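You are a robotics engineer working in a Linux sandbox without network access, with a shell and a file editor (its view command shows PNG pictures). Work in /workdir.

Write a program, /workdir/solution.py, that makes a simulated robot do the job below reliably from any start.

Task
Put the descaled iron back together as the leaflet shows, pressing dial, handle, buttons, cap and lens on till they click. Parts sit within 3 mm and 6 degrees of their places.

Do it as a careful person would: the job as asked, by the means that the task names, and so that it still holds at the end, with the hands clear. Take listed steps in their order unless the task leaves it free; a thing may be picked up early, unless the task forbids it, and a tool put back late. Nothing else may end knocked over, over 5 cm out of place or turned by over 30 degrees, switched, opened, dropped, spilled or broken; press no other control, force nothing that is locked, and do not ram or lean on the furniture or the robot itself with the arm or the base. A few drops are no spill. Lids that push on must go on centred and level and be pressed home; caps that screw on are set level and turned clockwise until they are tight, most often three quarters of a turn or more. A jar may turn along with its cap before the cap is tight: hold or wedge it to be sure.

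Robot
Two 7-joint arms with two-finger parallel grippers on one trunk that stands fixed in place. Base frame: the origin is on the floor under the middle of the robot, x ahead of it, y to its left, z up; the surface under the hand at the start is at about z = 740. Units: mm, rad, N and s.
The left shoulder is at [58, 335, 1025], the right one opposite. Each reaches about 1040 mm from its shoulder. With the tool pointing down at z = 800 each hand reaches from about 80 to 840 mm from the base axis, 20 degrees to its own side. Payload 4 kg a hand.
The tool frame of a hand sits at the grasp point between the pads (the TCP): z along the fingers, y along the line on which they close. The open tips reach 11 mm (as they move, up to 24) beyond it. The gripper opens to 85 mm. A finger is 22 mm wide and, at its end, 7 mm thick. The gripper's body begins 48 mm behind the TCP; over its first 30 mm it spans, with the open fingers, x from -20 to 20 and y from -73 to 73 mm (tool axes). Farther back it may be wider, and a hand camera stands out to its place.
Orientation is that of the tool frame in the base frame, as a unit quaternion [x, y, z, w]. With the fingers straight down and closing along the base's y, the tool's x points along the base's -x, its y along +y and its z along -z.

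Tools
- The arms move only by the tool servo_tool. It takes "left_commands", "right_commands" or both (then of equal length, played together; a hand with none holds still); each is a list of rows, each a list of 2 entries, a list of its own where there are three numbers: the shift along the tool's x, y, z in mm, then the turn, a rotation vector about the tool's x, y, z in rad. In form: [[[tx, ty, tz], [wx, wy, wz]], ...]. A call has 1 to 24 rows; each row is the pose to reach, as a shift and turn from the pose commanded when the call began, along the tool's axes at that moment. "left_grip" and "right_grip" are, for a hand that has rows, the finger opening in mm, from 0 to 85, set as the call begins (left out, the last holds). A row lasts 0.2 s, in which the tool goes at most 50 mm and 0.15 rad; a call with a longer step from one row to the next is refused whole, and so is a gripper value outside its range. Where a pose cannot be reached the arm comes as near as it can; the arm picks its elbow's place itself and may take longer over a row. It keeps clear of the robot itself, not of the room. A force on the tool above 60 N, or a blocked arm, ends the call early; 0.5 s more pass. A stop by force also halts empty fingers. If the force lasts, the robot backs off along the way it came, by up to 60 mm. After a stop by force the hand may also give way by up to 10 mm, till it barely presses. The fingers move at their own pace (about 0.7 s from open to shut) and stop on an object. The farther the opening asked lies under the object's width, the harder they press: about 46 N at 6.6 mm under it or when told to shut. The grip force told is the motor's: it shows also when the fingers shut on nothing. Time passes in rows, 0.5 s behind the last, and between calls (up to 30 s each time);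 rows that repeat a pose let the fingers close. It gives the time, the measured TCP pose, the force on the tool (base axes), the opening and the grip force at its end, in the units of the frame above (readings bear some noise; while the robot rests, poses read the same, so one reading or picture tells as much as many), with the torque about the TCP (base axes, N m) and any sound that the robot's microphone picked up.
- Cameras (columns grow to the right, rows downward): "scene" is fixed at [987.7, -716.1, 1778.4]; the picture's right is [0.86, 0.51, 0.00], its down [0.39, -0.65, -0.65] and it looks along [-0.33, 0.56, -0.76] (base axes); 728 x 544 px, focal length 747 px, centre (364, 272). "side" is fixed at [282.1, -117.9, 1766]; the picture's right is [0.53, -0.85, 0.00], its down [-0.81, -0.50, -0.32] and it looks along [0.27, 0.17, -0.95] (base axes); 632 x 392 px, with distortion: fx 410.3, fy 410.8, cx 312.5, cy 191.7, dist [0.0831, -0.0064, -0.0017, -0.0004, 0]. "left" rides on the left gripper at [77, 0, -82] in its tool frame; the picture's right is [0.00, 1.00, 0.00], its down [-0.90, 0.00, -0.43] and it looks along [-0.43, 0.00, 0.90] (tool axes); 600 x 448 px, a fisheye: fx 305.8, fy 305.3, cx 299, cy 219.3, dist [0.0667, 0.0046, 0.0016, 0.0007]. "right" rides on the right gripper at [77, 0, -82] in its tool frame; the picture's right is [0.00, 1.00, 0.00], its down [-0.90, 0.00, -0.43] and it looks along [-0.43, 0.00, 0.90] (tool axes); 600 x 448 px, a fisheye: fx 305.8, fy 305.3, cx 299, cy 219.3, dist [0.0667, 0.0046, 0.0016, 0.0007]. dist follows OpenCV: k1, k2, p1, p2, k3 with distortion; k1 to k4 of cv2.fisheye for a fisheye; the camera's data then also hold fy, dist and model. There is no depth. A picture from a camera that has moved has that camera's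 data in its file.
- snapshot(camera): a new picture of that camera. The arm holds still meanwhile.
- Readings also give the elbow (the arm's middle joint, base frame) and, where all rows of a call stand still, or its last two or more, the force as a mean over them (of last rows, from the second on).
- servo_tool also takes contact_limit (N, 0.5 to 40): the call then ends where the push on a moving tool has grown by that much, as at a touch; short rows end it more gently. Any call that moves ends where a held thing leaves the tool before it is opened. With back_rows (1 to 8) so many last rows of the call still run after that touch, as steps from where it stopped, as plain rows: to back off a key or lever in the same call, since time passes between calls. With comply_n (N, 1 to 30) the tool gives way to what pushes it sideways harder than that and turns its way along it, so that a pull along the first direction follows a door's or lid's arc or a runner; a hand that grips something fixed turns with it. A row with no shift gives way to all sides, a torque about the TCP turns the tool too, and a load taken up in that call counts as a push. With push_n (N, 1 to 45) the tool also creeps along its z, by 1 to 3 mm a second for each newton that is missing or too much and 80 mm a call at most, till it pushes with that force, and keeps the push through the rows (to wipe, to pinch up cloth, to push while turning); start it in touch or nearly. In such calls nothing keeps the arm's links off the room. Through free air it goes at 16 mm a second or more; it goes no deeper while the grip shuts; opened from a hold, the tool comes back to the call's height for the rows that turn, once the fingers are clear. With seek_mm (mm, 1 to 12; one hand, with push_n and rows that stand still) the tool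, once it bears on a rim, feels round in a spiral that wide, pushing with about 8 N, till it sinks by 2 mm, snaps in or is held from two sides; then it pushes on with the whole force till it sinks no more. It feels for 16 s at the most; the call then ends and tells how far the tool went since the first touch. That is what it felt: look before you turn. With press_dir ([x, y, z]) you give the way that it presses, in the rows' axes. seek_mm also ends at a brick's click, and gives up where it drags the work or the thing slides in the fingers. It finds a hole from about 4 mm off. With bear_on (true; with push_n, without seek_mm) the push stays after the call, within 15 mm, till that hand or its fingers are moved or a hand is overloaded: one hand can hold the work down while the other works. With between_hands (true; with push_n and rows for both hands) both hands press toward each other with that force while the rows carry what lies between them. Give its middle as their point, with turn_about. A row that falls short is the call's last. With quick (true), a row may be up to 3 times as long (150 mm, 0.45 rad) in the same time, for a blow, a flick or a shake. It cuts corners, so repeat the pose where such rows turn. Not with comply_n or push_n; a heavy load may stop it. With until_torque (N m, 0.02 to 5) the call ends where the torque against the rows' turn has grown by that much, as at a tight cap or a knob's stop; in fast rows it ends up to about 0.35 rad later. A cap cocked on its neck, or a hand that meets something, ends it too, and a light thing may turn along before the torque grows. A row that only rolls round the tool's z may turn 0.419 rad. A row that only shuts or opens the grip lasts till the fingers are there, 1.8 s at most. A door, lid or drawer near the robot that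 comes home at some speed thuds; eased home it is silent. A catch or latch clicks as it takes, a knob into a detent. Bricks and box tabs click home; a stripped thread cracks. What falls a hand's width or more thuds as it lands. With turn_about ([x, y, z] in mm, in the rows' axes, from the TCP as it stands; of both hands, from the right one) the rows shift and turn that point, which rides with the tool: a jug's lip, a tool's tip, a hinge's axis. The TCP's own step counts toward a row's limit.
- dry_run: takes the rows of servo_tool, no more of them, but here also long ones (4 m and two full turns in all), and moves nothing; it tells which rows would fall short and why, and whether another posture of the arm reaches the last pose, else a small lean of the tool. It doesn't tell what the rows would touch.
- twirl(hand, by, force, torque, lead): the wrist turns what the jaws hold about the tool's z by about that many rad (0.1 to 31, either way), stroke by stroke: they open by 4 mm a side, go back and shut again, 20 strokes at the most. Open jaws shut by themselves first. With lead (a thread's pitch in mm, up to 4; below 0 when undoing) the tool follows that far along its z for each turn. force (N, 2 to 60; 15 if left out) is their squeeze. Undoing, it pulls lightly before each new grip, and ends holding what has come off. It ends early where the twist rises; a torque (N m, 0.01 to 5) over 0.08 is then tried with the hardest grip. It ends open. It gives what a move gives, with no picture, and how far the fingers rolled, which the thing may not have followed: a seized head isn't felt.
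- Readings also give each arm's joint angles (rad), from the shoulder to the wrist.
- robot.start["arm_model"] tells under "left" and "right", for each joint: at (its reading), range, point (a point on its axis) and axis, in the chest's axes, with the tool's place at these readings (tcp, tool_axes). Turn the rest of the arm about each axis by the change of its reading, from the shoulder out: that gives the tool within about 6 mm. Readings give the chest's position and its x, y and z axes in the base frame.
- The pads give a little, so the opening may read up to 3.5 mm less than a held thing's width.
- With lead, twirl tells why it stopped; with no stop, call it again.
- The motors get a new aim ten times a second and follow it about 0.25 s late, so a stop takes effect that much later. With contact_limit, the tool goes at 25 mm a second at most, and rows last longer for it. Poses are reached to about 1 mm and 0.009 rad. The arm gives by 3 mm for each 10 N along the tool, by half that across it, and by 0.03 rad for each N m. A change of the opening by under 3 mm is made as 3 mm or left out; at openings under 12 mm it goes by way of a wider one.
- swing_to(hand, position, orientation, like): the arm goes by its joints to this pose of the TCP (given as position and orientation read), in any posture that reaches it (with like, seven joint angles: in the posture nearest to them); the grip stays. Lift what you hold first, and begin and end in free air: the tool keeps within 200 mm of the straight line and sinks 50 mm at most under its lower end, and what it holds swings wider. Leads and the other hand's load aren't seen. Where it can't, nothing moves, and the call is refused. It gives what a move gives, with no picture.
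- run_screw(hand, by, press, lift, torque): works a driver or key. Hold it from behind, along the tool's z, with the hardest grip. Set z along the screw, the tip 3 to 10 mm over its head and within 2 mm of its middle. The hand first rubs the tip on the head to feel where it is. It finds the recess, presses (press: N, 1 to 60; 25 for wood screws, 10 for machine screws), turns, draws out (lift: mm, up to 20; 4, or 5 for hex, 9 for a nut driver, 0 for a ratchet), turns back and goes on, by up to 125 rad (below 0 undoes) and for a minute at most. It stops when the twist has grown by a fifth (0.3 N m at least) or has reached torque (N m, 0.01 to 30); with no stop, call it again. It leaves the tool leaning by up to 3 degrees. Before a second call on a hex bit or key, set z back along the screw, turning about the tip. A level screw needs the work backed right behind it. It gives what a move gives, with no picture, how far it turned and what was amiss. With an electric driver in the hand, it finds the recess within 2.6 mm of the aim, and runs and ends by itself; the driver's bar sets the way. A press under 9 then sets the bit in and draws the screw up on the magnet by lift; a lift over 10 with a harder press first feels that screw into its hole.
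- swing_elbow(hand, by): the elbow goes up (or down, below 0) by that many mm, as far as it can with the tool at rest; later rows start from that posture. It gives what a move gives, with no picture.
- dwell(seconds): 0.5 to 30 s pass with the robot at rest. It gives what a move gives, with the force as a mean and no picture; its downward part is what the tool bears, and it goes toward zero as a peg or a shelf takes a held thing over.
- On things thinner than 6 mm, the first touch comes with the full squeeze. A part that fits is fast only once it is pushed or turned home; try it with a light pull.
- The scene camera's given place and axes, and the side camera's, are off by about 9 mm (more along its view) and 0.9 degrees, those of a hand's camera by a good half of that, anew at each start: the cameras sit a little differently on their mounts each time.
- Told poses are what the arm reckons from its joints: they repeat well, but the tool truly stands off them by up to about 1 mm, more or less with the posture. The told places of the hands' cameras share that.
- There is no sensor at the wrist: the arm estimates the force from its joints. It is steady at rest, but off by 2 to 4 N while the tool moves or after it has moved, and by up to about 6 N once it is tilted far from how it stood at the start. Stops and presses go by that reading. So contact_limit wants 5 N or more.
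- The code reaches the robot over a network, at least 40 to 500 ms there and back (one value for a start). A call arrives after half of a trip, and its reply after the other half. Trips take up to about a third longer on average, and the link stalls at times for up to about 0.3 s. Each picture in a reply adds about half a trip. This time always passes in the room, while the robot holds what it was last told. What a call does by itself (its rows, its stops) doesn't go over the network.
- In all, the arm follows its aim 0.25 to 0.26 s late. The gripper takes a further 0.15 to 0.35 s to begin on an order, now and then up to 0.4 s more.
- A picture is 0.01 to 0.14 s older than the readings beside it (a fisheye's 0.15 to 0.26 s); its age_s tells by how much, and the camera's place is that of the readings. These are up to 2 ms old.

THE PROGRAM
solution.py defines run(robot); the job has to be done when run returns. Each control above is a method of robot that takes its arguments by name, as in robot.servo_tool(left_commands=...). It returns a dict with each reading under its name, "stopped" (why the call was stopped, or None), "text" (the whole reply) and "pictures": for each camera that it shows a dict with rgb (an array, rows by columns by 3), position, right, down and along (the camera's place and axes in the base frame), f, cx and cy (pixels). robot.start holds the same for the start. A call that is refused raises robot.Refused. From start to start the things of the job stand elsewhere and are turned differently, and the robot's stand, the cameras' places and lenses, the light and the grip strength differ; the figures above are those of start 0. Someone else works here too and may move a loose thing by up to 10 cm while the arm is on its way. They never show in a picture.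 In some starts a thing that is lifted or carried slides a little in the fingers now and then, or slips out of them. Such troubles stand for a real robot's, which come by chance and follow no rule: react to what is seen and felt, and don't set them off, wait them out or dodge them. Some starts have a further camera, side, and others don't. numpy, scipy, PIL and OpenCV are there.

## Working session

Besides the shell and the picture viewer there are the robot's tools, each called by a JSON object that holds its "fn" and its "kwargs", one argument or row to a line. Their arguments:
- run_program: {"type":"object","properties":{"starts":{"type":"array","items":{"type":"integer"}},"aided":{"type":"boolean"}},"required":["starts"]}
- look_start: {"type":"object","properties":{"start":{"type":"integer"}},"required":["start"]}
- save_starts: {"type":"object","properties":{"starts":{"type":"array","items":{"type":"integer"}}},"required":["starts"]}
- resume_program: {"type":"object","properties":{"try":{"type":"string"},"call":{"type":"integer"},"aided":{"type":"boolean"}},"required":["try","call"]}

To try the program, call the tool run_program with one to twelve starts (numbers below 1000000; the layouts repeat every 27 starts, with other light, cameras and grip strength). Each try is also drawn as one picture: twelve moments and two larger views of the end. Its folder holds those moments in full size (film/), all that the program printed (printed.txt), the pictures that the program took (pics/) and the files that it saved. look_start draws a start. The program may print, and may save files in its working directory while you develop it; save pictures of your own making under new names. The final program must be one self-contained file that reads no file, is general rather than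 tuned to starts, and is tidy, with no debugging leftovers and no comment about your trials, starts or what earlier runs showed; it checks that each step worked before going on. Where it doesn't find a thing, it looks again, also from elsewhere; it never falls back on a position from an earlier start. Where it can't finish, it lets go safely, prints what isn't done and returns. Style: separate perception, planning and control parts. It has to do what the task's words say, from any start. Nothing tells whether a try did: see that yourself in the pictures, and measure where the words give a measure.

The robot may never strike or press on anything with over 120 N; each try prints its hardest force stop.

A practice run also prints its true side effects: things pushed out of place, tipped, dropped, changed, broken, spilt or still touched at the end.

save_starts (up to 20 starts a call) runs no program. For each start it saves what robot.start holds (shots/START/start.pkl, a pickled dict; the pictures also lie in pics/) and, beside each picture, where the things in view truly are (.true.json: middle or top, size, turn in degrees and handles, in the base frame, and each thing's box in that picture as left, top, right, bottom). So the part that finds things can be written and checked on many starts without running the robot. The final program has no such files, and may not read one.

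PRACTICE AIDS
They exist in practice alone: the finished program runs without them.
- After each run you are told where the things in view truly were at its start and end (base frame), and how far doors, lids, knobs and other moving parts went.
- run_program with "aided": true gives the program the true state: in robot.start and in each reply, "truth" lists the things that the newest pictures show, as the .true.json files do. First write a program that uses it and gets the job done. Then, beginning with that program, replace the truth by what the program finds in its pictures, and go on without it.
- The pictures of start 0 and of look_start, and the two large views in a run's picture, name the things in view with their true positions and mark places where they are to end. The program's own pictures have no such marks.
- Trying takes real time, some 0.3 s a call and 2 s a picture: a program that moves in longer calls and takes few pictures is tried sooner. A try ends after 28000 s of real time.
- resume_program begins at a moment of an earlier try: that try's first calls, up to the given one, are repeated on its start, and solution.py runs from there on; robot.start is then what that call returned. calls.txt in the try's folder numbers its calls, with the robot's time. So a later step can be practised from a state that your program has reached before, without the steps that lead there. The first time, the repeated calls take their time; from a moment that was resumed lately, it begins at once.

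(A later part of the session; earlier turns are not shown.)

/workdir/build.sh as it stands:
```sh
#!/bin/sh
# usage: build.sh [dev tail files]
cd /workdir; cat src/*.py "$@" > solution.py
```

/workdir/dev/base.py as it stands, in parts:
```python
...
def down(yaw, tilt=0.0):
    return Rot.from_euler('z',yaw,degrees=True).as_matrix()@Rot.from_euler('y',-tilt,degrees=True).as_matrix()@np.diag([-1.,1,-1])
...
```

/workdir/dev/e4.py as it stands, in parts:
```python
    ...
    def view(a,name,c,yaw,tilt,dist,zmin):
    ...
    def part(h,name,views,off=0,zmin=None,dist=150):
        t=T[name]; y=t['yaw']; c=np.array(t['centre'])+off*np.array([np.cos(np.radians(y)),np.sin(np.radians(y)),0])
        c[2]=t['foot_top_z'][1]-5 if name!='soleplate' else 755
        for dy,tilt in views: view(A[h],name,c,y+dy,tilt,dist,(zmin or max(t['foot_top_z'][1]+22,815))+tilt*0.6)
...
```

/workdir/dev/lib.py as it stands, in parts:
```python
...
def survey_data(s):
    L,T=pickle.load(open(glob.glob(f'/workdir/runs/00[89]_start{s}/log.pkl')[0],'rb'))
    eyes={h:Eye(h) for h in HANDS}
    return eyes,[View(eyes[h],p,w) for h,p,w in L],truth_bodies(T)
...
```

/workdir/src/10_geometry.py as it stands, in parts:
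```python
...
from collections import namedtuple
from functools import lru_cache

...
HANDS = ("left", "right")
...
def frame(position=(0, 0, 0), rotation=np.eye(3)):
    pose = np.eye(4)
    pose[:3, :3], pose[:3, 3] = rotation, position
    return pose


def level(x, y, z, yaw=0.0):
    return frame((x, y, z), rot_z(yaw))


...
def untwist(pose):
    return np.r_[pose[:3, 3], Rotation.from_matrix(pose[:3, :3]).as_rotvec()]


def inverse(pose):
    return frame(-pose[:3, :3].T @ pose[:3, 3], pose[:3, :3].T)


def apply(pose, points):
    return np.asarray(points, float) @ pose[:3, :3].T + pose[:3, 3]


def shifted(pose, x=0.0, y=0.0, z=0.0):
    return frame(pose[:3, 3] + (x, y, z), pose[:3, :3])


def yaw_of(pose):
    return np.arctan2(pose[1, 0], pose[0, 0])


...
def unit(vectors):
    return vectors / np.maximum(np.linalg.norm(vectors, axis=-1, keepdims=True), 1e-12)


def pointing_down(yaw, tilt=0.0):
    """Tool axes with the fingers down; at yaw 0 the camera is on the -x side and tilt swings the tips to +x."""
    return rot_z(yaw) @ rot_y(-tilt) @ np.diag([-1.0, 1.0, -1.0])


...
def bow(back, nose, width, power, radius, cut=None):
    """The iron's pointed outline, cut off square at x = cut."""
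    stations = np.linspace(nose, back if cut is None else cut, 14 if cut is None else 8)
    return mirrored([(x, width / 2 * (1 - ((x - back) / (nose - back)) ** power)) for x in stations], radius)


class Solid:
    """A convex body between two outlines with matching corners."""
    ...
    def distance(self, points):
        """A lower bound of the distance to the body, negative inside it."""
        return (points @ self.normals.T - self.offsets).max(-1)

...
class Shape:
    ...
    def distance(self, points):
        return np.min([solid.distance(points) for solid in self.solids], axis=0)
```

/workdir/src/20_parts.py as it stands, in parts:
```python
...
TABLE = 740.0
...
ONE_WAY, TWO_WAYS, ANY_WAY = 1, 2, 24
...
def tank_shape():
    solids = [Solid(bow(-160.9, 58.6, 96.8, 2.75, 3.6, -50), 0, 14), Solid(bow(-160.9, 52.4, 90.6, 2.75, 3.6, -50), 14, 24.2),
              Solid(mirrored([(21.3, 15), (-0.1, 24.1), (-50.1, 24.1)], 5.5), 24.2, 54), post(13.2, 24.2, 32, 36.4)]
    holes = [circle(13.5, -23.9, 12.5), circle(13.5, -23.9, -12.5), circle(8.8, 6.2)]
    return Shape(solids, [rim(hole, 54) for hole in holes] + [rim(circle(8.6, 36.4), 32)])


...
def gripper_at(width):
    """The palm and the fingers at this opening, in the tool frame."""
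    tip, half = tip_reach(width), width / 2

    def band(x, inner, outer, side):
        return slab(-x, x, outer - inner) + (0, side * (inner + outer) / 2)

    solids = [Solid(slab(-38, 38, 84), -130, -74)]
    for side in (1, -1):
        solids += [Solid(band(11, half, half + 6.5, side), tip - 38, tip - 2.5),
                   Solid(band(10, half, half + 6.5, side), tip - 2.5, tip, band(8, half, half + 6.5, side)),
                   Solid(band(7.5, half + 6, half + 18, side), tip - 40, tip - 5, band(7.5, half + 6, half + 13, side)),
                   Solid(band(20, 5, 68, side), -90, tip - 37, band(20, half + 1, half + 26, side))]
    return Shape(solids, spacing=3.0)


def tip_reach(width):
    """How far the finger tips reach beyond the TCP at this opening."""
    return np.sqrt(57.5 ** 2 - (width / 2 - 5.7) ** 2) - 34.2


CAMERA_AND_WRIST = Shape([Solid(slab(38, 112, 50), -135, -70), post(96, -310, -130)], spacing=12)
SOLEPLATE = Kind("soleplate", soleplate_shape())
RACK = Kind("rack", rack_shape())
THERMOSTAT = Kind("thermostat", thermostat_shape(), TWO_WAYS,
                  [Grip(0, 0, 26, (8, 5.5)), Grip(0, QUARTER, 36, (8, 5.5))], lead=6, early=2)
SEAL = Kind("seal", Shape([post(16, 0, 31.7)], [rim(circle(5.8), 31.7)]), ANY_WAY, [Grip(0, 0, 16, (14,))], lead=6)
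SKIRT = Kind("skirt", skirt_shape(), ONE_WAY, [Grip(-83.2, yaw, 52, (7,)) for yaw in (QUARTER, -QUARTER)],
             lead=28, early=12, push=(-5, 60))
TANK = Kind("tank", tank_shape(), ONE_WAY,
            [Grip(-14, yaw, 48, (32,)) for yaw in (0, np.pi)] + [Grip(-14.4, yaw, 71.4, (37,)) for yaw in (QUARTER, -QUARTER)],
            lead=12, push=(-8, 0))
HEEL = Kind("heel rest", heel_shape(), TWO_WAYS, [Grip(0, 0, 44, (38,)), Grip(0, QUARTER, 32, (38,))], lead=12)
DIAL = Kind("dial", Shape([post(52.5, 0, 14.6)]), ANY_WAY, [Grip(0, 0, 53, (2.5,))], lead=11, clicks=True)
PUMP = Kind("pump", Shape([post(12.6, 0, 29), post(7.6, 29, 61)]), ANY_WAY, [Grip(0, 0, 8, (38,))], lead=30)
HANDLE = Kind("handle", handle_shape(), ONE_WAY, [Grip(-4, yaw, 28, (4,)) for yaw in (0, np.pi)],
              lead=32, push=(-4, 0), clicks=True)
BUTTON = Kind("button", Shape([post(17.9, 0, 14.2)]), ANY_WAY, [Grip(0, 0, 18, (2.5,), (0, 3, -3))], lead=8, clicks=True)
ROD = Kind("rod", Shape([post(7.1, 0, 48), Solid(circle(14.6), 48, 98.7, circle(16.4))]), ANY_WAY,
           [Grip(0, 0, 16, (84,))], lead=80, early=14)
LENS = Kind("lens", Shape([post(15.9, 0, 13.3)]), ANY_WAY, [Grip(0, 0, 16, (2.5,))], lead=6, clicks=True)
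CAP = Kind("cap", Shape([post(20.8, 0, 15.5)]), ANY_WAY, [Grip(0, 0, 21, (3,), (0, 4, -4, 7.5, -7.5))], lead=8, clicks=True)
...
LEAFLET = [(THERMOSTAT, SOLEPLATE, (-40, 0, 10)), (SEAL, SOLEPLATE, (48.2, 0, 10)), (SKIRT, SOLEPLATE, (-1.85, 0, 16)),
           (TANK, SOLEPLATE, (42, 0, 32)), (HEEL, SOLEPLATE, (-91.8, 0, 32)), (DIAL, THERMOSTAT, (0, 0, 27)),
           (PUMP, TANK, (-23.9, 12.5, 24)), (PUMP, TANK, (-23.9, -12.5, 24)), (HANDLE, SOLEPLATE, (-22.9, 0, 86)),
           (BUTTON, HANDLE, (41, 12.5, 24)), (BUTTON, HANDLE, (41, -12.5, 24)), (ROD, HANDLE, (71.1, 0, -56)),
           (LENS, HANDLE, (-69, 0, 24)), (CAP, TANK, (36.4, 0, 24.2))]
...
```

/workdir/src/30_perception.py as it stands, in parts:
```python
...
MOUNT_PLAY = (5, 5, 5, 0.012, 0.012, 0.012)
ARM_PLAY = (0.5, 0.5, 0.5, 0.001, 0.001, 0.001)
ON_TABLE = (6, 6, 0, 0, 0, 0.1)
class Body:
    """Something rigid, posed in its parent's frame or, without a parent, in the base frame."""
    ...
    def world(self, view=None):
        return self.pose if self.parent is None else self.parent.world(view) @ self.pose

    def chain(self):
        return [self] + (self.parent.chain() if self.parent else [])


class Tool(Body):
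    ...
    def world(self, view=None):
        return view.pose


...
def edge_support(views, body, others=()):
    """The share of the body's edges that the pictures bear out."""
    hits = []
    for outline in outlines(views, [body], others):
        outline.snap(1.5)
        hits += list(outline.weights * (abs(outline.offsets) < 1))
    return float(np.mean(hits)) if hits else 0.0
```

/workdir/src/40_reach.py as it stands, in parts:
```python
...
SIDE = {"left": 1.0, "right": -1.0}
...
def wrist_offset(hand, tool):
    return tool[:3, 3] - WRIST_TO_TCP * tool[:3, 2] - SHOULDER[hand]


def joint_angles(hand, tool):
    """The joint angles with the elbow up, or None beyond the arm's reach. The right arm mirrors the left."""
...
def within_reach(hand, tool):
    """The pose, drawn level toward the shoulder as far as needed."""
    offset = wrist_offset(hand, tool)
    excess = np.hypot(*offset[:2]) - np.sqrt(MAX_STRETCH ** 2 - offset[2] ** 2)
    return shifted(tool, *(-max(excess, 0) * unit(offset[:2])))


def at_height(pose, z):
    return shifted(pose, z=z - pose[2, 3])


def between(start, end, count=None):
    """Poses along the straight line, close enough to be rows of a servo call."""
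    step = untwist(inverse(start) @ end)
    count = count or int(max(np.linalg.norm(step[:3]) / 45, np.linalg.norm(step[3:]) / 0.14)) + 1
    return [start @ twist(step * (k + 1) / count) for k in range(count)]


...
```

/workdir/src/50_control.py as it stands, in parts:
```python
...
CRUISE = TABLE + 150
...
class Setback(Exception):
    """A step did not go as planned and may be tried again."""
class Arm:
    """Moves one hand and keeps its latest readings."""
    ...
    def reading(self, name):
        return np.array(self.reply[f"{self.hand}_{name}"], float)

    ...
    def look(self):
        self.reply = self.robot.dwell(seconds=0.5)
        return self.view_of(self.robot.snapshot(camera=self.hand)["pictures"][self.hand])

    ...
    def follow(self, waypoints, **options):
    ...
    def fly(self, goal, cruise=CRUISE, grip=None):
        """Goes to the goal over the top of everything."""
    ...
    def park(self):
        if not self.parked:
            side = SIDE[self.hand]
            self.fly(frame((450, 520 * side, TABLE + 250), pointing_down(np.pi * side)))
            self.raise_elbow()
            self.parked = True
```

View /workdir/v/a.png

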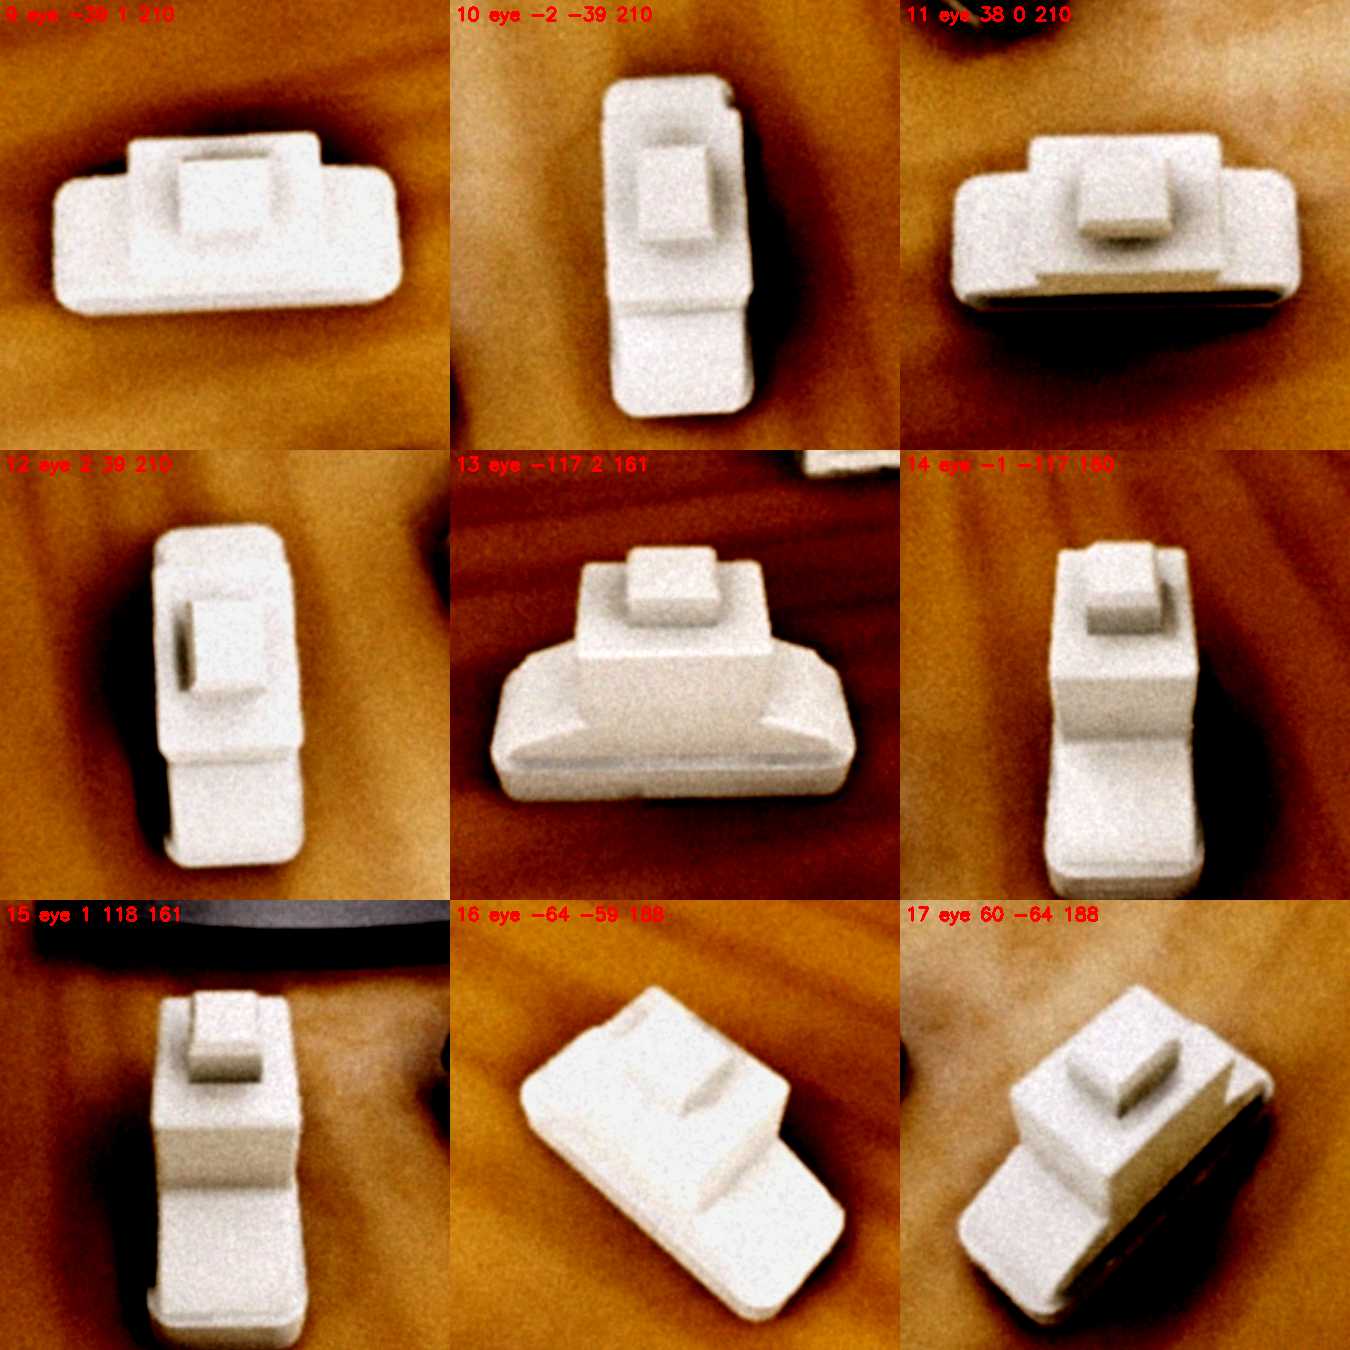

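```bash
cd /workdir; cat > src/45_grasps.py <<'E'


# ======================================================================================
# Planning: where and how to hold and to press
# ======================================================================================

TILTS = np.radians([0, -7, 7, -14, 14, -21, 21, -28, 28, -35, 35, -42])
OPEN_BY, LET_GO_BY = 14, 8
LIFT = 45

# One part's way from where it lies to a seat. The part is given by its pose between the pads (a frame with
# the tool's axes), so that the tool stands at pose @ inverse(pads @ part) when the part is at that pose.
Transfer = namedtuple("Transfer", "cost hand width pads part source_turn seat_turn early")


def posture_cost(hand, tool):
    angles = joint_angles(hand, tool)
    if angles is None or abs(angles[6]) > 2.8 or angles[5] > 1.95 or angles[3] > 2.45 or SIDE[hand] * tool[1, 3] < -260:
        return np.inf
    stretch = np.linalg.norm(wrist_offset(hand, tool))
    return (max(stretch - 660, 0) / 20) ** 2 + 30 * max(abs(angles[6]) - 2.2, 0) ** 2 + 0.05 * angles[6] ** 2


def crowding_cost(tool, width, obstacles):
    """Grows as the hand comes near things, and is infinite where it would touch one."""
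    gripper, cost = gripper_at(round(width)), 0.0
    points = apply(tool, np.vstack([gripper.points[::2], CAMERA_AND_WRIST.points]))
    for body in obstacles:
        shape, pose = body.kind.shape, body.world()
        local = apply(inverse(pose), points)
        local = local[((local > shape.corners.min(0) - 8) & (local < shape.corners.max(0) + 8)).all(1)]
        if len(local):
            gap = min(shape.distance(local).min(), gripper.distance(apply(inverse(tool) @ pose, shape.points[::3])).min())
            if gap < 1.0:
                return np.inf
            cost += max(8 - gap, 0) ** 2 / 8
    return cost


def cheapest_turn(hand, pose, turns, grasp, width, obstacles, lift, raises=(0,)):
    """Of a pose's equivalent turns, the one best suited to the grasp (the tool's pose in the part's frame)."""
    options = []
    for turn in (level(0, 0, 0, 2 * np.pi * k / turns) for k in range(turns)):
        tool = pose @ turn @ grasp
        options.append((posture_cost(hand, shifted(tool, z=lift)), turn, tool))
    best = (np.inf, None, 0)
    for cost, turn, tool in sorted(options, key=lambda option: option[0]):
        for height in raises:
            if cost + height < best[0] and posture_cost(hand, tool) < np.inf:
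                total = cost + height + crowding_cost(shifted(tool, z=height), width, obstacles)
                best = (total, turn, height) if total < best[0] else best
    return best


def pads_on(x, yaw, tilt, tips, slide=0.0):
    """The frame between the pads, 7 mm behind the tips, when their lowest point is at the height given."""
    height = tips + 4 + 3 * np.cos(tilt) + 7 * abs(np.sin(tilt)) + slide * np.sin(tilt)
    return frame((x, 0, height), pointing_down(yaw, tilt))


def pads_in_tool(width, slide=0.0):
    return frame((slide, 0, tip_reach(width) - 7))


def grasps(kind):
    """Every way to hold the part, as (cost, width, pads in the tool, part between the pads), cheapest first."""
    ways = [(np.degrees(tilt) ** 2 / 100 + abs(slide) / 2 + 3 * rank, grip.width, pads_in_tool(grip.width, slide),
             inverse(pads_on(grip.x, grip.yaw, tilt, tips, slide)))
            for grip in kind.grips for tilt in TILTS for slide in grip.slides for rank, tips in enumerate(grip.tips)]
    return sorted(ways, key=lambda way: way[0])


def plan_transfer(part, seat, obstacles, lead, early=0, hands=HANDS):
    """The best way for one hand to take the part to the seat, or None."""
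    kind, best = part.kind, Transfer(np.inf, *[None] * 7)
    for cost, width, pads, between_pads in grasps(kind):
        grasp = inverse(pads @ between_pads)
        for hand in hands:
            if cost >= best.cost:
                break
            taking = cheapest_turn(hand, part.world(), kind.turns, grasp, min(width + OPEN_BY, 85), obstacles, LIFT)
            if cost + taking[0] < best.cost:
                placing = cheapest_turn(hand, seat, kind.turns, grasp, width + LET_GO_BY, obstacles, lead + 25,
                                        range(0, early + 1, 2))
                if cost + taking[0] + placing[0] < best.cost:
                    best = Transfer(cost + taking[0] + placing[0], hand, width, pads, between_pads, taking[1], *placing[1:])
    return best if best.hand else None


def plan_push(part, obstacles, preferred):
    """The hand, and its pose, with which the finger tips just touch the top of the part."""
    (x, width), shape = part.kind.push, part.kind.shape
    top = max(solid.high[0, 2] for solid in shape.solids if solid.distance(np.array([x, width / 2, solid.centre[2]])) < 0)
    best = (np.inf, None, None)
    for hand, tilt, slide in product(HANDS, TILTS, (0, 4, -4)):
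        cost = np.degrees(tilt) ** 2 / 100 + abs(slide) + 3 * (hand != preferred)
        if cost >= best[0]:
            continue
        grasp = pads_on(0, 0, tilt, top, slide) @ inverse(pads_in_tool(width, slide))
        spot = part.world() @ frame((x, 0, 0))
        extra, turn, _ = cheapest_turn(hand, spot, TWO_WAYS if width else ANY_WAY, grasp, width, obstacles, 25)
        if cost + extra < best[0]:
            best = (cost + extra, hand, spot @ turn @ grasp)
    return best[1:]
E
sed -i 's/^from functools import lru_cache/from functools import lru_cache\nfrom itertools import product/' src/10_geometry.py
cat > dev/p1.py <<'E'
exec(open('/workdir/dev/lib.py').read())
for s in range(14):
    eyes,V,B=survey_data(s); t=time.time(); line=[]
    done={SOLEPLATE.name:[b for b in B if b.kind is SOLEPLATE][0]}; loose=list(B)
    for kind,on,seat in LEAFLET:
        b=[b for b in loose if b.kind is kind][0]; loose.remove(b); others=[o for o in B if o is not b]
        tr=plan_transfer(b,done[on.name].world()@frame(seat),others,kind.lead,kind.early)
        b.parent=done[on.name]; b.pose=frame(seat); done[kind.name]=b
        if tr is None: line.append(kind.name[:4].upper()+' NONE')
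        else: line.append('%s %s%.0f t%.0f%s%s'%(kind.name[:2],tr.hand[0],tr.cost,np.degrees(np.arcsin(-tr.part[0,2])),' s%d'%tr.pads[0,3] if tr.pads[0,3] else '',' e%d'%tr.early if tr.early else ''))
        if kind.clicks or kind.early:
            h,p=plan_push(b,others,'left')
            if h is None: line.append('NOPUSH')
    print(s,'|'.join(line),round(time.time()-t))
E
python3 dev/p1.py
```

```text
0 th r7 t-14 e2|se r0 t-7|SKIR NONE|ta r3 t-14|he l1 t-7|di l1 t-7|pu l1 t-7|pu l1 t-7|ha l1 t7|bu r6 t-14 s-3|bu r6 t-14|ro l7 t-14|le l4 t-0|ca r8 t-21 3
1 th l4 t-7|se l0 t-7|SKIR NONE|ta r5 t-21|he l2 t-14|di r9 t-14|pu l0 t-0|pu l1 t-0|ha l1 t-0|bu l4 t-0|bu l6 t-0|ro l2 t-0|le r6 t-14|ca l6 t-14 s4 5
2 th r5 t-14 e2|se l0 t-0|SKIR NONE|ta l5 t-14|he l1 t-7|di r9 t-14|pu l0 t-0|pu l0 t-0|ha l0 t-0|bu l3 t-0|bu l4 t-0|ro l2 t-0|le l4 t-7|ca l27 t-42 2
3 th r12 t-28|se l2 t-14|SKIR NONE|ta r7 t-21|he l1 t-7|DIAL NONE|pu l2 t-14|pu l2 t-14|ha l3 t14|bu l6 t-14 s-3|bu l10 t-21|ro l11 t-21 e2|le l7 t-14|ca r15 t-28 s4 3
4 th r7 t-14 e2|se l0 t-0|SKIR NONE|ta r2 t7|he l0 t-0|di l1 t-7|pu l0 t-0|pu l0 t-0|ha l0 t-0|bu l3 t-0|bu l4 t-0|ro l2 t-0|le l4 t-0|ca r6 t-14 s4 3
5 th r3 t-0|se r0 t-7|SKIR NONE|ta r0 t-0|he l0 t-7|di r0 t-0|pu r0 t-0|pu r1 t-0|ha r0 t-0|bu r4 t-0|bu r5 t-0|ro r4 t-14|le r4 t-0|ca r18 t-0 s-7 4
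6 th l4 t-7|se l8 t-28|SKIR NONE|ta r17 t-14|he l14 t-35|DIAL NONE|pu l4 t-21|pu l3 t-14|ha l6 t21|bu r9 t-21 s-3|bu r8 t-21|ro l13 t-28 e2|le r12 t-28|ca r15 t-28 s4 2
7 th r3 t-0|se l0 t-0|SKIR NONE|ta r1 t7|he l0 t-0|di r0 t-0|pu l0 t-0|pu l1 t-0|ha l0 t-0|bu l4 t-0|bu r8 t-21|ro l2 t-0|le r4 t-0|ca l9 t-0 s-7 4
8 th r4 t7|se r0 t-0|SKIR NONE|ta r0 t-0|he l3 t-14|di r1 t-7|pu r0 t-0|pu l0 t-0|ha l1 t-7|bu r3 t-0|bu r4 t-0|ro r2 t-0|le r6 t-14|ca r6 t-14 s4 3
9 th r3 t-0|se l0 t-0|SKIR NONE|ta r0 t-0|he l1 t-7|di l0 t-0|pu l0 t-0|pu r1 t-0|ha l0 t-0|bu r3 t-0|bu r5 t-7 s-3|ro l2 t-0|le r4 t-7|ca r6 t-14 s4 3
10 th r5 t-7|se l0 t-0|SKIR NONE|ta r4 t-21|he l2 t-14|di l1 t-7|pu l0 t-0|pu l1 t-7|ha l1 t-7|bu l3 t-0|bu l6 t-14 s-3|ro l3 t-7|le r5 t-7|ca l7 t-14 s4 2
11 th r6 t-14 e2|se l1 t-7|SKIR NONE|ta r0 t-0|he l0 t-0|di r1 t-7|pu r0 t-0|pu r0 t-0|ha l3 t7|bu r4 t-0|bu r4 t-0|ro r2 t-0|le r8 t-14|ca r6 t-14 s4 3
12 th l5 t-7|se l0 t-7|SKIR NONE|ta l2 t-7|he l3 t-14|di r6 t-14|pu l1 t-7|pu l2 t-14|ha l7 t14|bu r7 t-21 s-3|bu l6 t-14 s-3|ro l9 t-14|le r6 t-14|CAP NONE 2
13 th l3 t-0|se r0 t-0|SKIR NONE|ta r0 t-0|he l0 t-0|di r2 t-7|pu l0 t-0|pu l0 t-0|ha l0 t-0|bu l4 t-7|bu r5 t-7|ro l2 t-0|le l4 t-0|ca r6 t-14 s4 3
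```

```bash
cd /workdir; python3 - <<'E'
s=open('src/20_parts.py').read()
s=s.replace("tip - 40, tip - 5, band(7.5, half + 6, half + 13, side)),","tip - 40, tip - 5, band(7.5, half + 6, half + 12.5, side)),").replace("band(7.5, half + 6, half + 18, side)","band(7.5, half + 6, half + 14, side)")
s=s.replace("Solid(bow(-160.9, 58.6, 96.8, 2.75, 3.6, -50), 0, 14), Solid(bow(-160.9, 52.4, 90.6, 2.75, 3.6, -50), 14, 24.2),","Solid(bow(-160.9, 58.6, 96.8, 2.75, 4.5, -50), 0, 14), Solid(bow(-160.9, 52.4, 90.6, 2.75, 3.6, -47.5), 14, 24.2),")
open('src/20_parts.py','w').write(s)
s=open('src/45_grasps.py').read()
s=s.replace("LET_GO_BY = 14, 8","LET_GO_BY = 14, 5").replace("gap < 1.0","gap < 0.5").replace("cost += max(8 - gap, 0) ** 2 / 8","cost += max(8 / gap - 1, 0) + max(6 - gap, 0)")
open('src/45_grasps.py','w').write(s)
E
cat >> src/50_control.py <<'E'

    def set_grip(self, width):
        self.servo([self.aim], grip=width)

    def lower(self, goal, force=7.0):
        """Goes to the goal slowly, and stops at a touch. Tells how far above the goal it ended."""
        self.servo(between(self.aim, goal, min(int(np.linalg.norm((goal - self.aim)[:3, 3]) / 4) + 1, 24)), contact_limit=force)
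        return self.pose[2, 3] - goal[2, 3]

    def push(self, force, rows=5, **options):
        """Presses straight down. Tells whether something clicked."""
        self.servo([self.aim] * rows, push_n=force, press_dir=(-self.aim[2, :3]).tolist(), **options)
        self.aim = self.pose
        return "click" in self.reply["text"]
E
cat > src/60_job.py <<'E'


# ======================================================================================
# The job
# ======================================================================================

FIXED = (0,) * 6
IRON_PLAY = (3, 3, 0.8, 0.002, 0.002, 0.04)
IN_SEAT = (0.4, 0.4, 0.3, 0.002, 0.002, 0.008)
BETWEEN_PADS = (0.6, 0.6, 0.6, 0.003, 0.01, 0.01)


def play_of(body, play):
    return np.array(play) * (1, 1, 1, 1, 1, body.kind.turns != ANY_WAY)


class Job:
    def __init__(self, robot):
        self.arms = {hand: Arm(robot, hand) for hand in HANDS}
        self.things = []
        self.iron = []

    def use(self, hand):
        for other in HANDS:
            if other != hand:
                self.arms[other].park()
        return self.arms[hand]

    def others(self, part):
        return [thing for thing in self.things if thing is not part]

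    def locate(self, part, views):
        part.pose = at_height(part.pose, TABLE + 6 * (part.kind in (PUMP, ROD)))
        fit(views, {part: play_of(part, (3, 3, 0.7 * (len(views) > 1), 0, 0, 0.05))}, self.things, (7, 3, 2, 1.5))

    def locate_iron(self, views):
        base = self.iron[0]
        base.pose = level(*base.pose[:2, 3], TABLE, yaw_of(base.pose))
        fit(views, {part: play_of(part, IN_SEAT) if part.parent else IRON_PLAY for part in self.iron}, self.things, (5, 3, 2, 1.5))

    def pick(self, part, plan):
        arm = self.use(plan.hand)
        grasp = plan.source_turn @ inverse(plan.pads @ plan.part)
        arm.fly(shifted(part.world() @ grasp, z=120), grip=plan.width + OPEN_BY)
        high = arm.look()
        self.locate(part, [high])
        arm.follow([shifted(part.world() @ grasp, z=min(part.kind.shape.height + 10, 40))])
        near = arm.look()
        self.locate(part, [high, near])
        arm.follow([shifted(part.world() @ grasp, z=22)])
        if arm.lower(part.world() @ grasp) > 2:
            raise Setback("touched something on the way down")
        arm.set_grip(0)
        if abs(arm.width - plan.width) > 4:
            raise Setback("the fingers missed")
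        pads = Body(None, plan.pads, arm.eye.parent)
        part.pose, part.parent = inverse(arm.pose @ plan.pads) @ part.world() @ plan.source_turn, pads
        part.pose[1, 3] = plan.part[1, 3]
        arm.follow([shifted(arm.aim, z=LIFT)])
        self.locate_held(part, arm.look())
        return arm

    def locate_held(self, part, view):
        fit([view], {part.parent: BETWEEN_PADS, part: FIXED}, radii=(4, 2.5, 1.5))

    def insert(self, arm, part, plan, carrier, seat):
        kind = part.kind

        def tool(height):
            pose = carrier.world() @ seat @ plan.seat_turn
            return shifted(level(*pose[:3, 3], yaw_of(pose)), z=height) @ inverse(part.parent.pose @ part.pose)

        above = tool(kind.lead + 45)
        cruise = CRUISE + tool(0)[2, 3] - (carrier.world() @ seat)[2, 3]
        arm.fly(shifted(above, *(-45 * unit(above[:2, 0]))), cruise)
        high = arm.look()
        self.locate_iron([high])
        arm.follow([within_reach(arm.hand, tool(kind.lead + 30)), tool(kind.lead + 9)])
        near = arm.look()
        self.locate_held(part, near)
        self.locate_iron([high, near])
        arm.follow([tool(kind.lead + 3)])
        goal = tool(plan.early)
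        gap = arm.lower(shifted(goal, z=0 if plan.early else -4))
        if arm.pose[2, 3] - goal[2, 3] > kind.lead - plan.early - 3:
            arm.push(12, seek_mm=3)
            arm.lower(shifted(arm.aim, z=goal[2, 3] - arm.aim[2, 3] - (0 if plan.early else 4)))
        clicked = kind.clicks and (arm.push(20) or arm.push(35))
        arm.set_grip(plan.width + LET_GO_BY)
        part.pose, part.parent = seat @ plan.seat_turn, carrier
        self.iron.append(part)
        arm.follow([shifted(arm.aim, z=25), within_reach(arm.hand, shifted(arm.aim, z=50))])
        self.locate_iron([arm.look()])
        if kind.clicks and not clicked:
            self.press(part, arm.hand)

    def press(self, part, preferred):
        hand, tool = plan_push(part, self.others(part), preferred)
        arm = self.use(hand)
        arm.fly(shifted(tool, z=25), tool[2, 3] + 60, grip=part.kind.push[1])
        arm.lower(shifted(tool, z=-4))
        arm.push(25) or arm.push(45)
        arm.follow([shifted(tool, z=25)])

    def assemble(self):
        for kind, on, place in LEAFLET:
            carrier, seat = [part for part in self.iron if part.kind is on][0], frame(place)
            part = [thing for thing in self.things if thing.kind is kind and thing not in self.iron][0]
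            plan = plan_transfer(part, carrier.world() @ seat, self.others(part), kind.lead, kind.early)
            self.insert(self.pick(part, plan), part, plan, carrier, seat)
        for arm in self.arms.values():
            arm.park()
E
cat > dev/t_log.py <<'E'

import pickle, traceback, time
np.set_printoptions(suppress=True,precision=2,linewidth=200)
LOG=[]; JOB=[None]
def snap_state(view):
    j=JOB[0]; out=[]
    for b in j.things:
        try: out.append((b.kind.name,b.world(view) if not any(isinstance(c,Tool) and c is not view.eye.parent for c in b.chain()) else None,'held' if any(isinstance(c,Tool) for c in b.chain()) else 'iron' if b in j.iron else 'loose'))
        except Exception: pass
    return out
_view_of=Arm.view_of
def view_of(self,picture):
    v=_view_of(self,picture); v.n=len(LOG); LOG.append(dict(hand=self.hand,picture=picture,width=self.width,truth=self.reply.get('truth'),clock=self.reply['clock'])); return v
Arm.view_of=view_of
_fit=fit
def fit(views,play,others=(),radii=(4,2.5,1.5)):
    _fit(views,play,others,radii)
    for v in views:
        if JOB[0]: LOG[v.n].update(state=snap_state(v),mount=v.eye.pose)
_servo=Arm.servo
def servo(self,poses,grip=None,**o):
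    z0=self.pose; ok=_servo(self,poses,grip,**o); r=self.reply
    extra=[l for l in r['text'].split('\n') if l and not l.startswith(('clock','left_','right_','chest','truth')) and 'allow a turn' not in l]
    if o or r['stopped'] or extra or not ok or grip==0:
        print('   servo',self.hand[0],{k:v for k,v in o.items() if k!='press_dir'},'grip %s w%.1f f%.0f'%(grip,self.width,self.reading('gripper_force')),'miss',self.pose[:3,3]-poses[-1][:3,3],'z%.1f'%self.pose[2,3],'F',self.reading('contact_force'),'t%.0f'%r['clock'],r['stopped'] or '',' | '.join(extra)[:330])
    return ok
Arm.servo=servo
def wrap_method(name,after):
    f=getattr(Job,name)
    def g(self,*a,**k):
        st=after(self,None,*a); r=f(self,*a,**k); after(self,[st,r],*a); return r
    setattr(Job,name,g)
def d6(a,b): return (untwist(inverse(a)@b)*[1,1,1,1e3,1e3,1e3]).round(1)
def a_loc(j,st,part,views):
    if st is None: return part.pose
    print('   loc',[v.n for v in views],d6(st[0],part.pose),'sup%.2f'%edge_support(views,part,j.things))
def a_held(j,st,part,view):
    if st is None: return part.parent.pose
    print('   held',view.n,d6(st[0],part.parent.pose),'sup%.2f'%edge_support([view],part),'w',LOG[view.n]['width'])
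def a_iron(j,st,views):
    if st is None: return j.iron[0].pose,j.iron[-1].world()
    print('   iron',[v.n for v in views],d6(st[0][0],j.iron[0].pose),'last',d6(st[0][1],j.iron[-1].world()),'sup',' '.join('%.0f'%(100*edge_support(views,b,j.things)) for b in j.iron))
def a_pick(j,st,part,plan):
    if st is None: print('##',part.kind.name,plan.hand,'cost%.0f tilt%.0f early%d slide%d'%(plan.cost,np.degrees(np.arcsin(-plan.part[0,2])),plan.early,plan.pads[0,3]))
wrap_method('locate',a_loc); wrap_method('locate_held',a_held); wrap_method('locate_iron',a_iron); wrap_method('pick',a_pick)
_lower=Arm.lower
def save_log(): pickle.dump(LOG,open('log.pkl','wb'))
E
cat > dev/t_aided.py <<'E'

KN={'soleplate':SOLEPLATE,'rack':RACK,'thermostat':THERMOSTAT,'seal':SEAL,'skirt':SKIRT,'tank':TANK,'rest':HEEL,'dial':DIAL,'pump':PUMP,'handle':HANDLE,'button':BUTTON,'rod':ROD,'lens':LENS,'cap':CAP}
SURVEY = [(600, 410, 250, 90, -15), (620, 110, 250, 90, -15), (640, 150, 220, 180, -20), (570, 170, 170, 270, 15), (600, 420, 250, 270, -15)]
def run(robot):
    j=Job(robot); JOB[0]=j; V=[a.first_view for a in j.arms.values()]
    for t in robot.start['truth']:
        k=KN.get(t['name'].split()[-1])
        if k and not any(b.kind is k and np.linalg.norm(b.pose[:2,3]-t['centre'][:2])<8 for b in j.things): j.things.append(Body(k,level(*t['centre'][:2],t['foot_top_z'][0],np.radians(t['yaw']))))
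    j.iron=[b for b in j.things if b.kind is SOLEPLATE]
    try:
        for h in ('left','right'):
            a=j.use(h); s=SIDE[h]
            for x,y,z,yaw,tilt in SURVEY:
                a.fly(frame((x,y*s,TABLE+z),pointing_down(np.radians(yaw)*s,np.radians(tilt)))); V.append(a.look())
        B=j.things; eyes=[a.eye for a in j.arms.values()]
        fit(V,{**{b:play_of(b,ON_TABLE) for b in B if b.kind.shape.reach>25},**{e:MOUNT_PLAY for e in eyes}},B,(14,8,4,2.5))
        fit(V,{**{b:play_of(b,ON_TABLE) for b in B},**{e:MOUNT_PLAY for e in eyes},**{v:ARM_PLAY for v in V}},B,(2.5,1.5,1.5))
        j.assemble()
    except Exception: traceback.print_exc(file=__import__('sys').stdout)
    save_log()
E
./build.sh dev/t_log.py dev/t_aided.py; python3 dev/p1.py | cut -c1-150 | head -14
```

```text
0 th r8 t-14 e2|se l0 t-7|sk l25 t-7 e10|ta r3 t-14|he l1 t-7|di l1 t-7|pu l1 t-7|pu l1 t-7|ha l1 t7|bu r7 t-14 s-3|bu r9 t-14|ro l7 t-14 e2|le l6 t-0
1 th l5 t-0 e2|se l0 t-7|sk l25 t-7 e10|ta r5 t-21|he l2 t-14|di r9 t-14|pu l0 t-0|pu l1 t-0|ha l1 t-0|bu l6 t-0|bu l7 t-14 s-3|ro l2 t-0 e2|le r8 t-1
2 th r6 t-14 e2|se l0 t-0|sk l25 t-7 e10|ta l5 t-14|he l1 t-7|di r9 t-14|pu l0 t-0|pu l1 t-0|ha l0 t-0|bu l6 t-0|bu l6 t-0|ro l2 t-0 e2|le l6 t-7|ca l
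3 th r13 t-28 e2|se l2 t-14|sk l25 t-7 e10|ta r7 t-21|he l1 t-7|DIAL NONE|pu l2 t-14|pu l2 t-14|ha l3 t14|bu l7 t-14 s-3|bu l12 t-21|ro l11 t-21 e2|le
4 th r8 t-14 e2|se l0 t-0|sk l25 t7 e10|ta r2 t7|he l0 t-0|di l1 t-7|pu l0 t-0|pu l1 t-7|ha l0 t-0|bu l6 t-0|bu l6 t-0|ro l2 t-0 e2|le l6 t-0|ca r8 t-
5 th r4 t-0 e2|se r0 t-7|sk l29 t-7 e10|ta r0 t-0|he l0 t-7|di r0 t-0|pu r0 t-0|pu r1 t-0|ha r0 t-0|bu r6 t-0|bu r7 t-7 s-3|ro r4 t-7 e2|le r6 t-0|ca 
6 th l6 t-7 e2|se l8 t-28|sk l25 t-7 e10|ta r17 t-14|he l14 t-35|DIAL NONE|pu l4 t-21|pu l3 t-14|ha l6 t21|bu r10 t-21 s-3|bu r11 t-21 s-3|ro l14 t-28
7 th r4 t-0 e2|se l0 t-0|sk l25 t7 e10|ta r1 t7|he l0 t-0|di r0 t-0|pu l0 t-0|pu r1 t-7|ha l0 t-0|bu l6 t-0|bu r11 t-21 s-3|ro l3 t-0 e2|le r6 t-0|ca 
8 th r5 t7 e2|se r0 t-0|sk l28 t21 e8|ta r0 t-0|he l3 t-14|di r1 t-7|pu r0 t-0|pu l1 t-7|ha l1 t-7|bu r6 t-0|bu r6 t-0|ro r2 t-0 e2|le r8 t-14|ca r8 t
9 th r4 t-0 e2|se l0 t-0|sk l27 t7 e10|ta r0 t-0|he l1 t-7|di l0 t-0|pu l0 t-0|pu l1 t7|ha l0 t-0|bu r6 t-0|bu r6 t-7 s-3|ro l2 t-0 e2|le r6 t-7|ca r8
10 th r6 t-14 e2|se l0 t-0|sk l26 t-7 e10|ta r4 t-21|he l2 t-14|di l1 t-7|pu l0 t-0|pu l1 t-7|ha l1 t-7|bu l6 t-0|bu l7 t-14 s-3|ro l3 t-7 e2|le r7 t-
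11 th r7 t-14 e2|se l1 t-7|sk l25 t-7 e10|ta r0 t-0|he l0 t-0|di r1 t-7|pu r0 t-0|pu r1 t-7|ha l3 t7|bu r6 t-0|bu r6 t-0|ro r3 t-0 e2|le r10 t-14|ca r
12 th l6 t-14 e2|se l0 t-7|sk l30 t14 e10|ta l2 t-7|he l3 t-14|di r7 t-14|pu l1 t-7|pu l2 t-14|ha l7 t14|bu r8 t-21 s-3|bu l7 t-14 s-3|ro l10 t-14 e2|
13 th l4 t-0 e2|se r0 t-0|sk l25 t7 e10|ta r0 t-0|he l0 t-0|di r2 t-7|pu l0 t-0|pu l1 t-7|ha l0 t-0|bu l6 t-7|bu r7 t-0|ro l2 t-0 e2|le l6 t-0|ca r8 t
```

{"fn": "run_program", "kwargs": {
  "starts": [13],
  "aided": true
}}

```text
start 13: the program ran to its end; ended at 405 s after 282 calls; force stops 0; side effects: ir handle is still touched; picture: runs/010_start13/film.png
truly, at the start (base frame, mm): steel iron soleplate middle [552.0, 119.0, 762.0], turned -94.0 degrees; cream thermostat middle [460.0, -172.0, 759.0], turned -110.0 degrees; red steam seal middle [451.0, 105.0, 756.0], turned -9.0 degrees; dark heat skirt middle [564.0, 306.0, 748.0], turned 0.0 degrees; teal water tank middle [615.0, -111.0, 767.0], turned -105.0 degrees; white heel rest middle [626.0, 452.0, 772.0], turned -12.0 degrees; white piston pump middle [391.0, 53.0, 777.0], turned -89.0 degrees; white piston pump middle [392.0, 3.0, 777.0], turned -89.0 degrees; green anti-scale rod middle [393.0, -48.0, 796.0], turned -89.0 degrees; yellow heat dial middle [700.0, -229.0, 747.0], turned -11.0 degrees; iron handle middle [463.0, 420.0, 755.0], turned 13.0 degrees; blue pump button middle [657.0, 17.0, 747.0], turned 28.0 degrees; blue pump button middle [598.0, -312.0, 747.0], turned -51.0 degrees; white filler cap middle [499.0, -258.0, 748.0], turned 168.0 degrees; orange pilot lens middle [407.0, -222.0, 747.0], turned 122.0 degrees; wooden parts rack middle [392.0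, 28.0, 760.0], turned -89.0 degrees
truly, at the end (base frame, mm): steel iron soleplate middle [644.0, -3.0, 762.0], turned -102.0 degrees; cream thermostat middle [652.0, 34.0, 767.0], turned -102.0 degrees; red steam seal middle [635.0, -51.0, 764.0], turned -31.0 degrees; dark heat skirt middle [645.0, -2.0, 764.0], turned -102.0 degrees; teal water tank middle [635.0, -47.0, 799.0], turned -102.0 degrees; white heel rest middle [664.0, 85.0, 804.0], turned -102.0 degrees; white piston pump middle [654.0, -24.0, 842.0], turned -87.0 degrees; white piston pump middle [630.0, -19.0, 843.0], turned -41.0 degrees; green anti-scale rod middle [392.0, -48.0, 796.0], turned -89.0 degrees; yellow heat dial middle [652.0, 34.0, 783.0], turned 63.0 degrees; iron handle middle [652.0, 19.0, 851.0], turned -102.0 degrees; blue pump button middle [701.0, -13.0, 747.0], turned 89.0 degrees; blue pump button middle [598.0, -312.0, 747.0], turned -51.0 degrees; white filler cap middle [499.0, -258.0, 748.0], turned 168.0 degrees; orange pilot lens middle [407.0, -222.0, 747.0], turned 122.0 degrees; leaflet middle [824.0, 151.0, 873.0], turned -94.0 degrees
 as far along as the tool got stopped in row 5 (left hand): the force on the tool changed by as much as was asked; the commanded pose now lies on the row's line, as far along as the tool got
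   servo l {'push_n': 20} grip None w28.4 f42 miss [ 1.3  0.6 -3.6] z872.6 F [-1.7  2.1 15.3] t384  
   servo l {'push_n': 35} grip None w28.4 f42 miss [ 0.6  2.6 -6. ] z866.6 F [-6.7  6.2 34.9] t385  
   servo l {} grip None w33.5 f0 miss [ -2.32  -3.45 -19.3 ] z897.3 F [ 0.5 -2.2 -1.8] t388  
   iron [65] [ 0.2  0.2  0.8  0.4  0.1 -3.6] last [ -0.1   0.    0.9   0.5   0.4 -10.5] sup 0 0 0 61 43 40 0 0 0 28
   servo l {} grip 0 w0.0 f34 miss [-0.05 -0.43 -0.1 ] z899.1 F [-0.2 -0.6  0. ] t394  
   servo l {'contact_limit': 7.0} grip None w0.0 f34 miss [ 0.05 -0.33 19.4 ] z889.6 F [-1.1 -1.7  0.7] t395 stopped in row 5 (left hand): the force on the tool changed by as much as was asked; the commanded pose now lies on the row's line, as far along as the tool got stopped in row 5 (left hand): the force on the tool changed by as much as was asked; the commanded pose now lies on the row's line, as far along as the tool got
   servo l {'push_n': 25} grip None w0.0 f34 miss [ 1.4 -0.1 -0.6] z889.0 F [-7.   1.4 24.3] t397  
   servo l {'push_n': 45} grip None w0.0 f34 miss [ 0.1 -1.3 -4. ] z885.0 F [-10.5   2.3  41.1] t398  
   servo l {} grip None w0.0 f34 miss [  1.45  -1.73 -14.5 ] z884.7 F [-0.7 -2.9 17.5] t399  
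## button left cost6 tilt-7 early0 slide0
   servo l {} grip 32 w30.0 f4 miss [-2.62  4.04 -3.36] z883.1 F [-4.7  3.6 13.6] t402  
   servo l {} grip 32 w29.6 f2 miss [-0.32  0.44 -3.06] z883.4 F [-3.5  3.2  8.7] t403  
   servo l {} grip 32 w33.2 f0 miss [ 0.98 -1.96 -3.26] z883.2 F [-0.8  0.4  4.4] t405  
Traceback (most recent call last):
  File "solution.py", line 970, in run
    j.assemble()
    ~~~~~~~~~~^^
  File "solution.py", line 903, in assemble
    self.insert(self.pick(part, plan), part, plan, carrier, seat)
                ~~~~~~~~~^^^^^^^^^^^^
  File "solution.py", line 936, in g
    st=after(self,None,*a); r=f(self,*a,**k); after(self,[st,r],*a); return r
                              ~^^^^^^^^^^^^^
  File "solution.py", line 837, in pick
    arm.fly(shifted(part.world() @ grasp, z=120), grip=plan.width + OPEN_BY)
    ~~~~~~~^^^^^^^^^^^^^^^^^^^^^^^^^^^^^^^^^^^^^^^^^^^^^^^^^^^^^^^^^^^^^^^^^
  File "solution.py", line 772, in fly
    raise Setback(f"the {self.hand} arm falls short of its goal")
<run_path>.Setback: the left arm falls short of its goal
```

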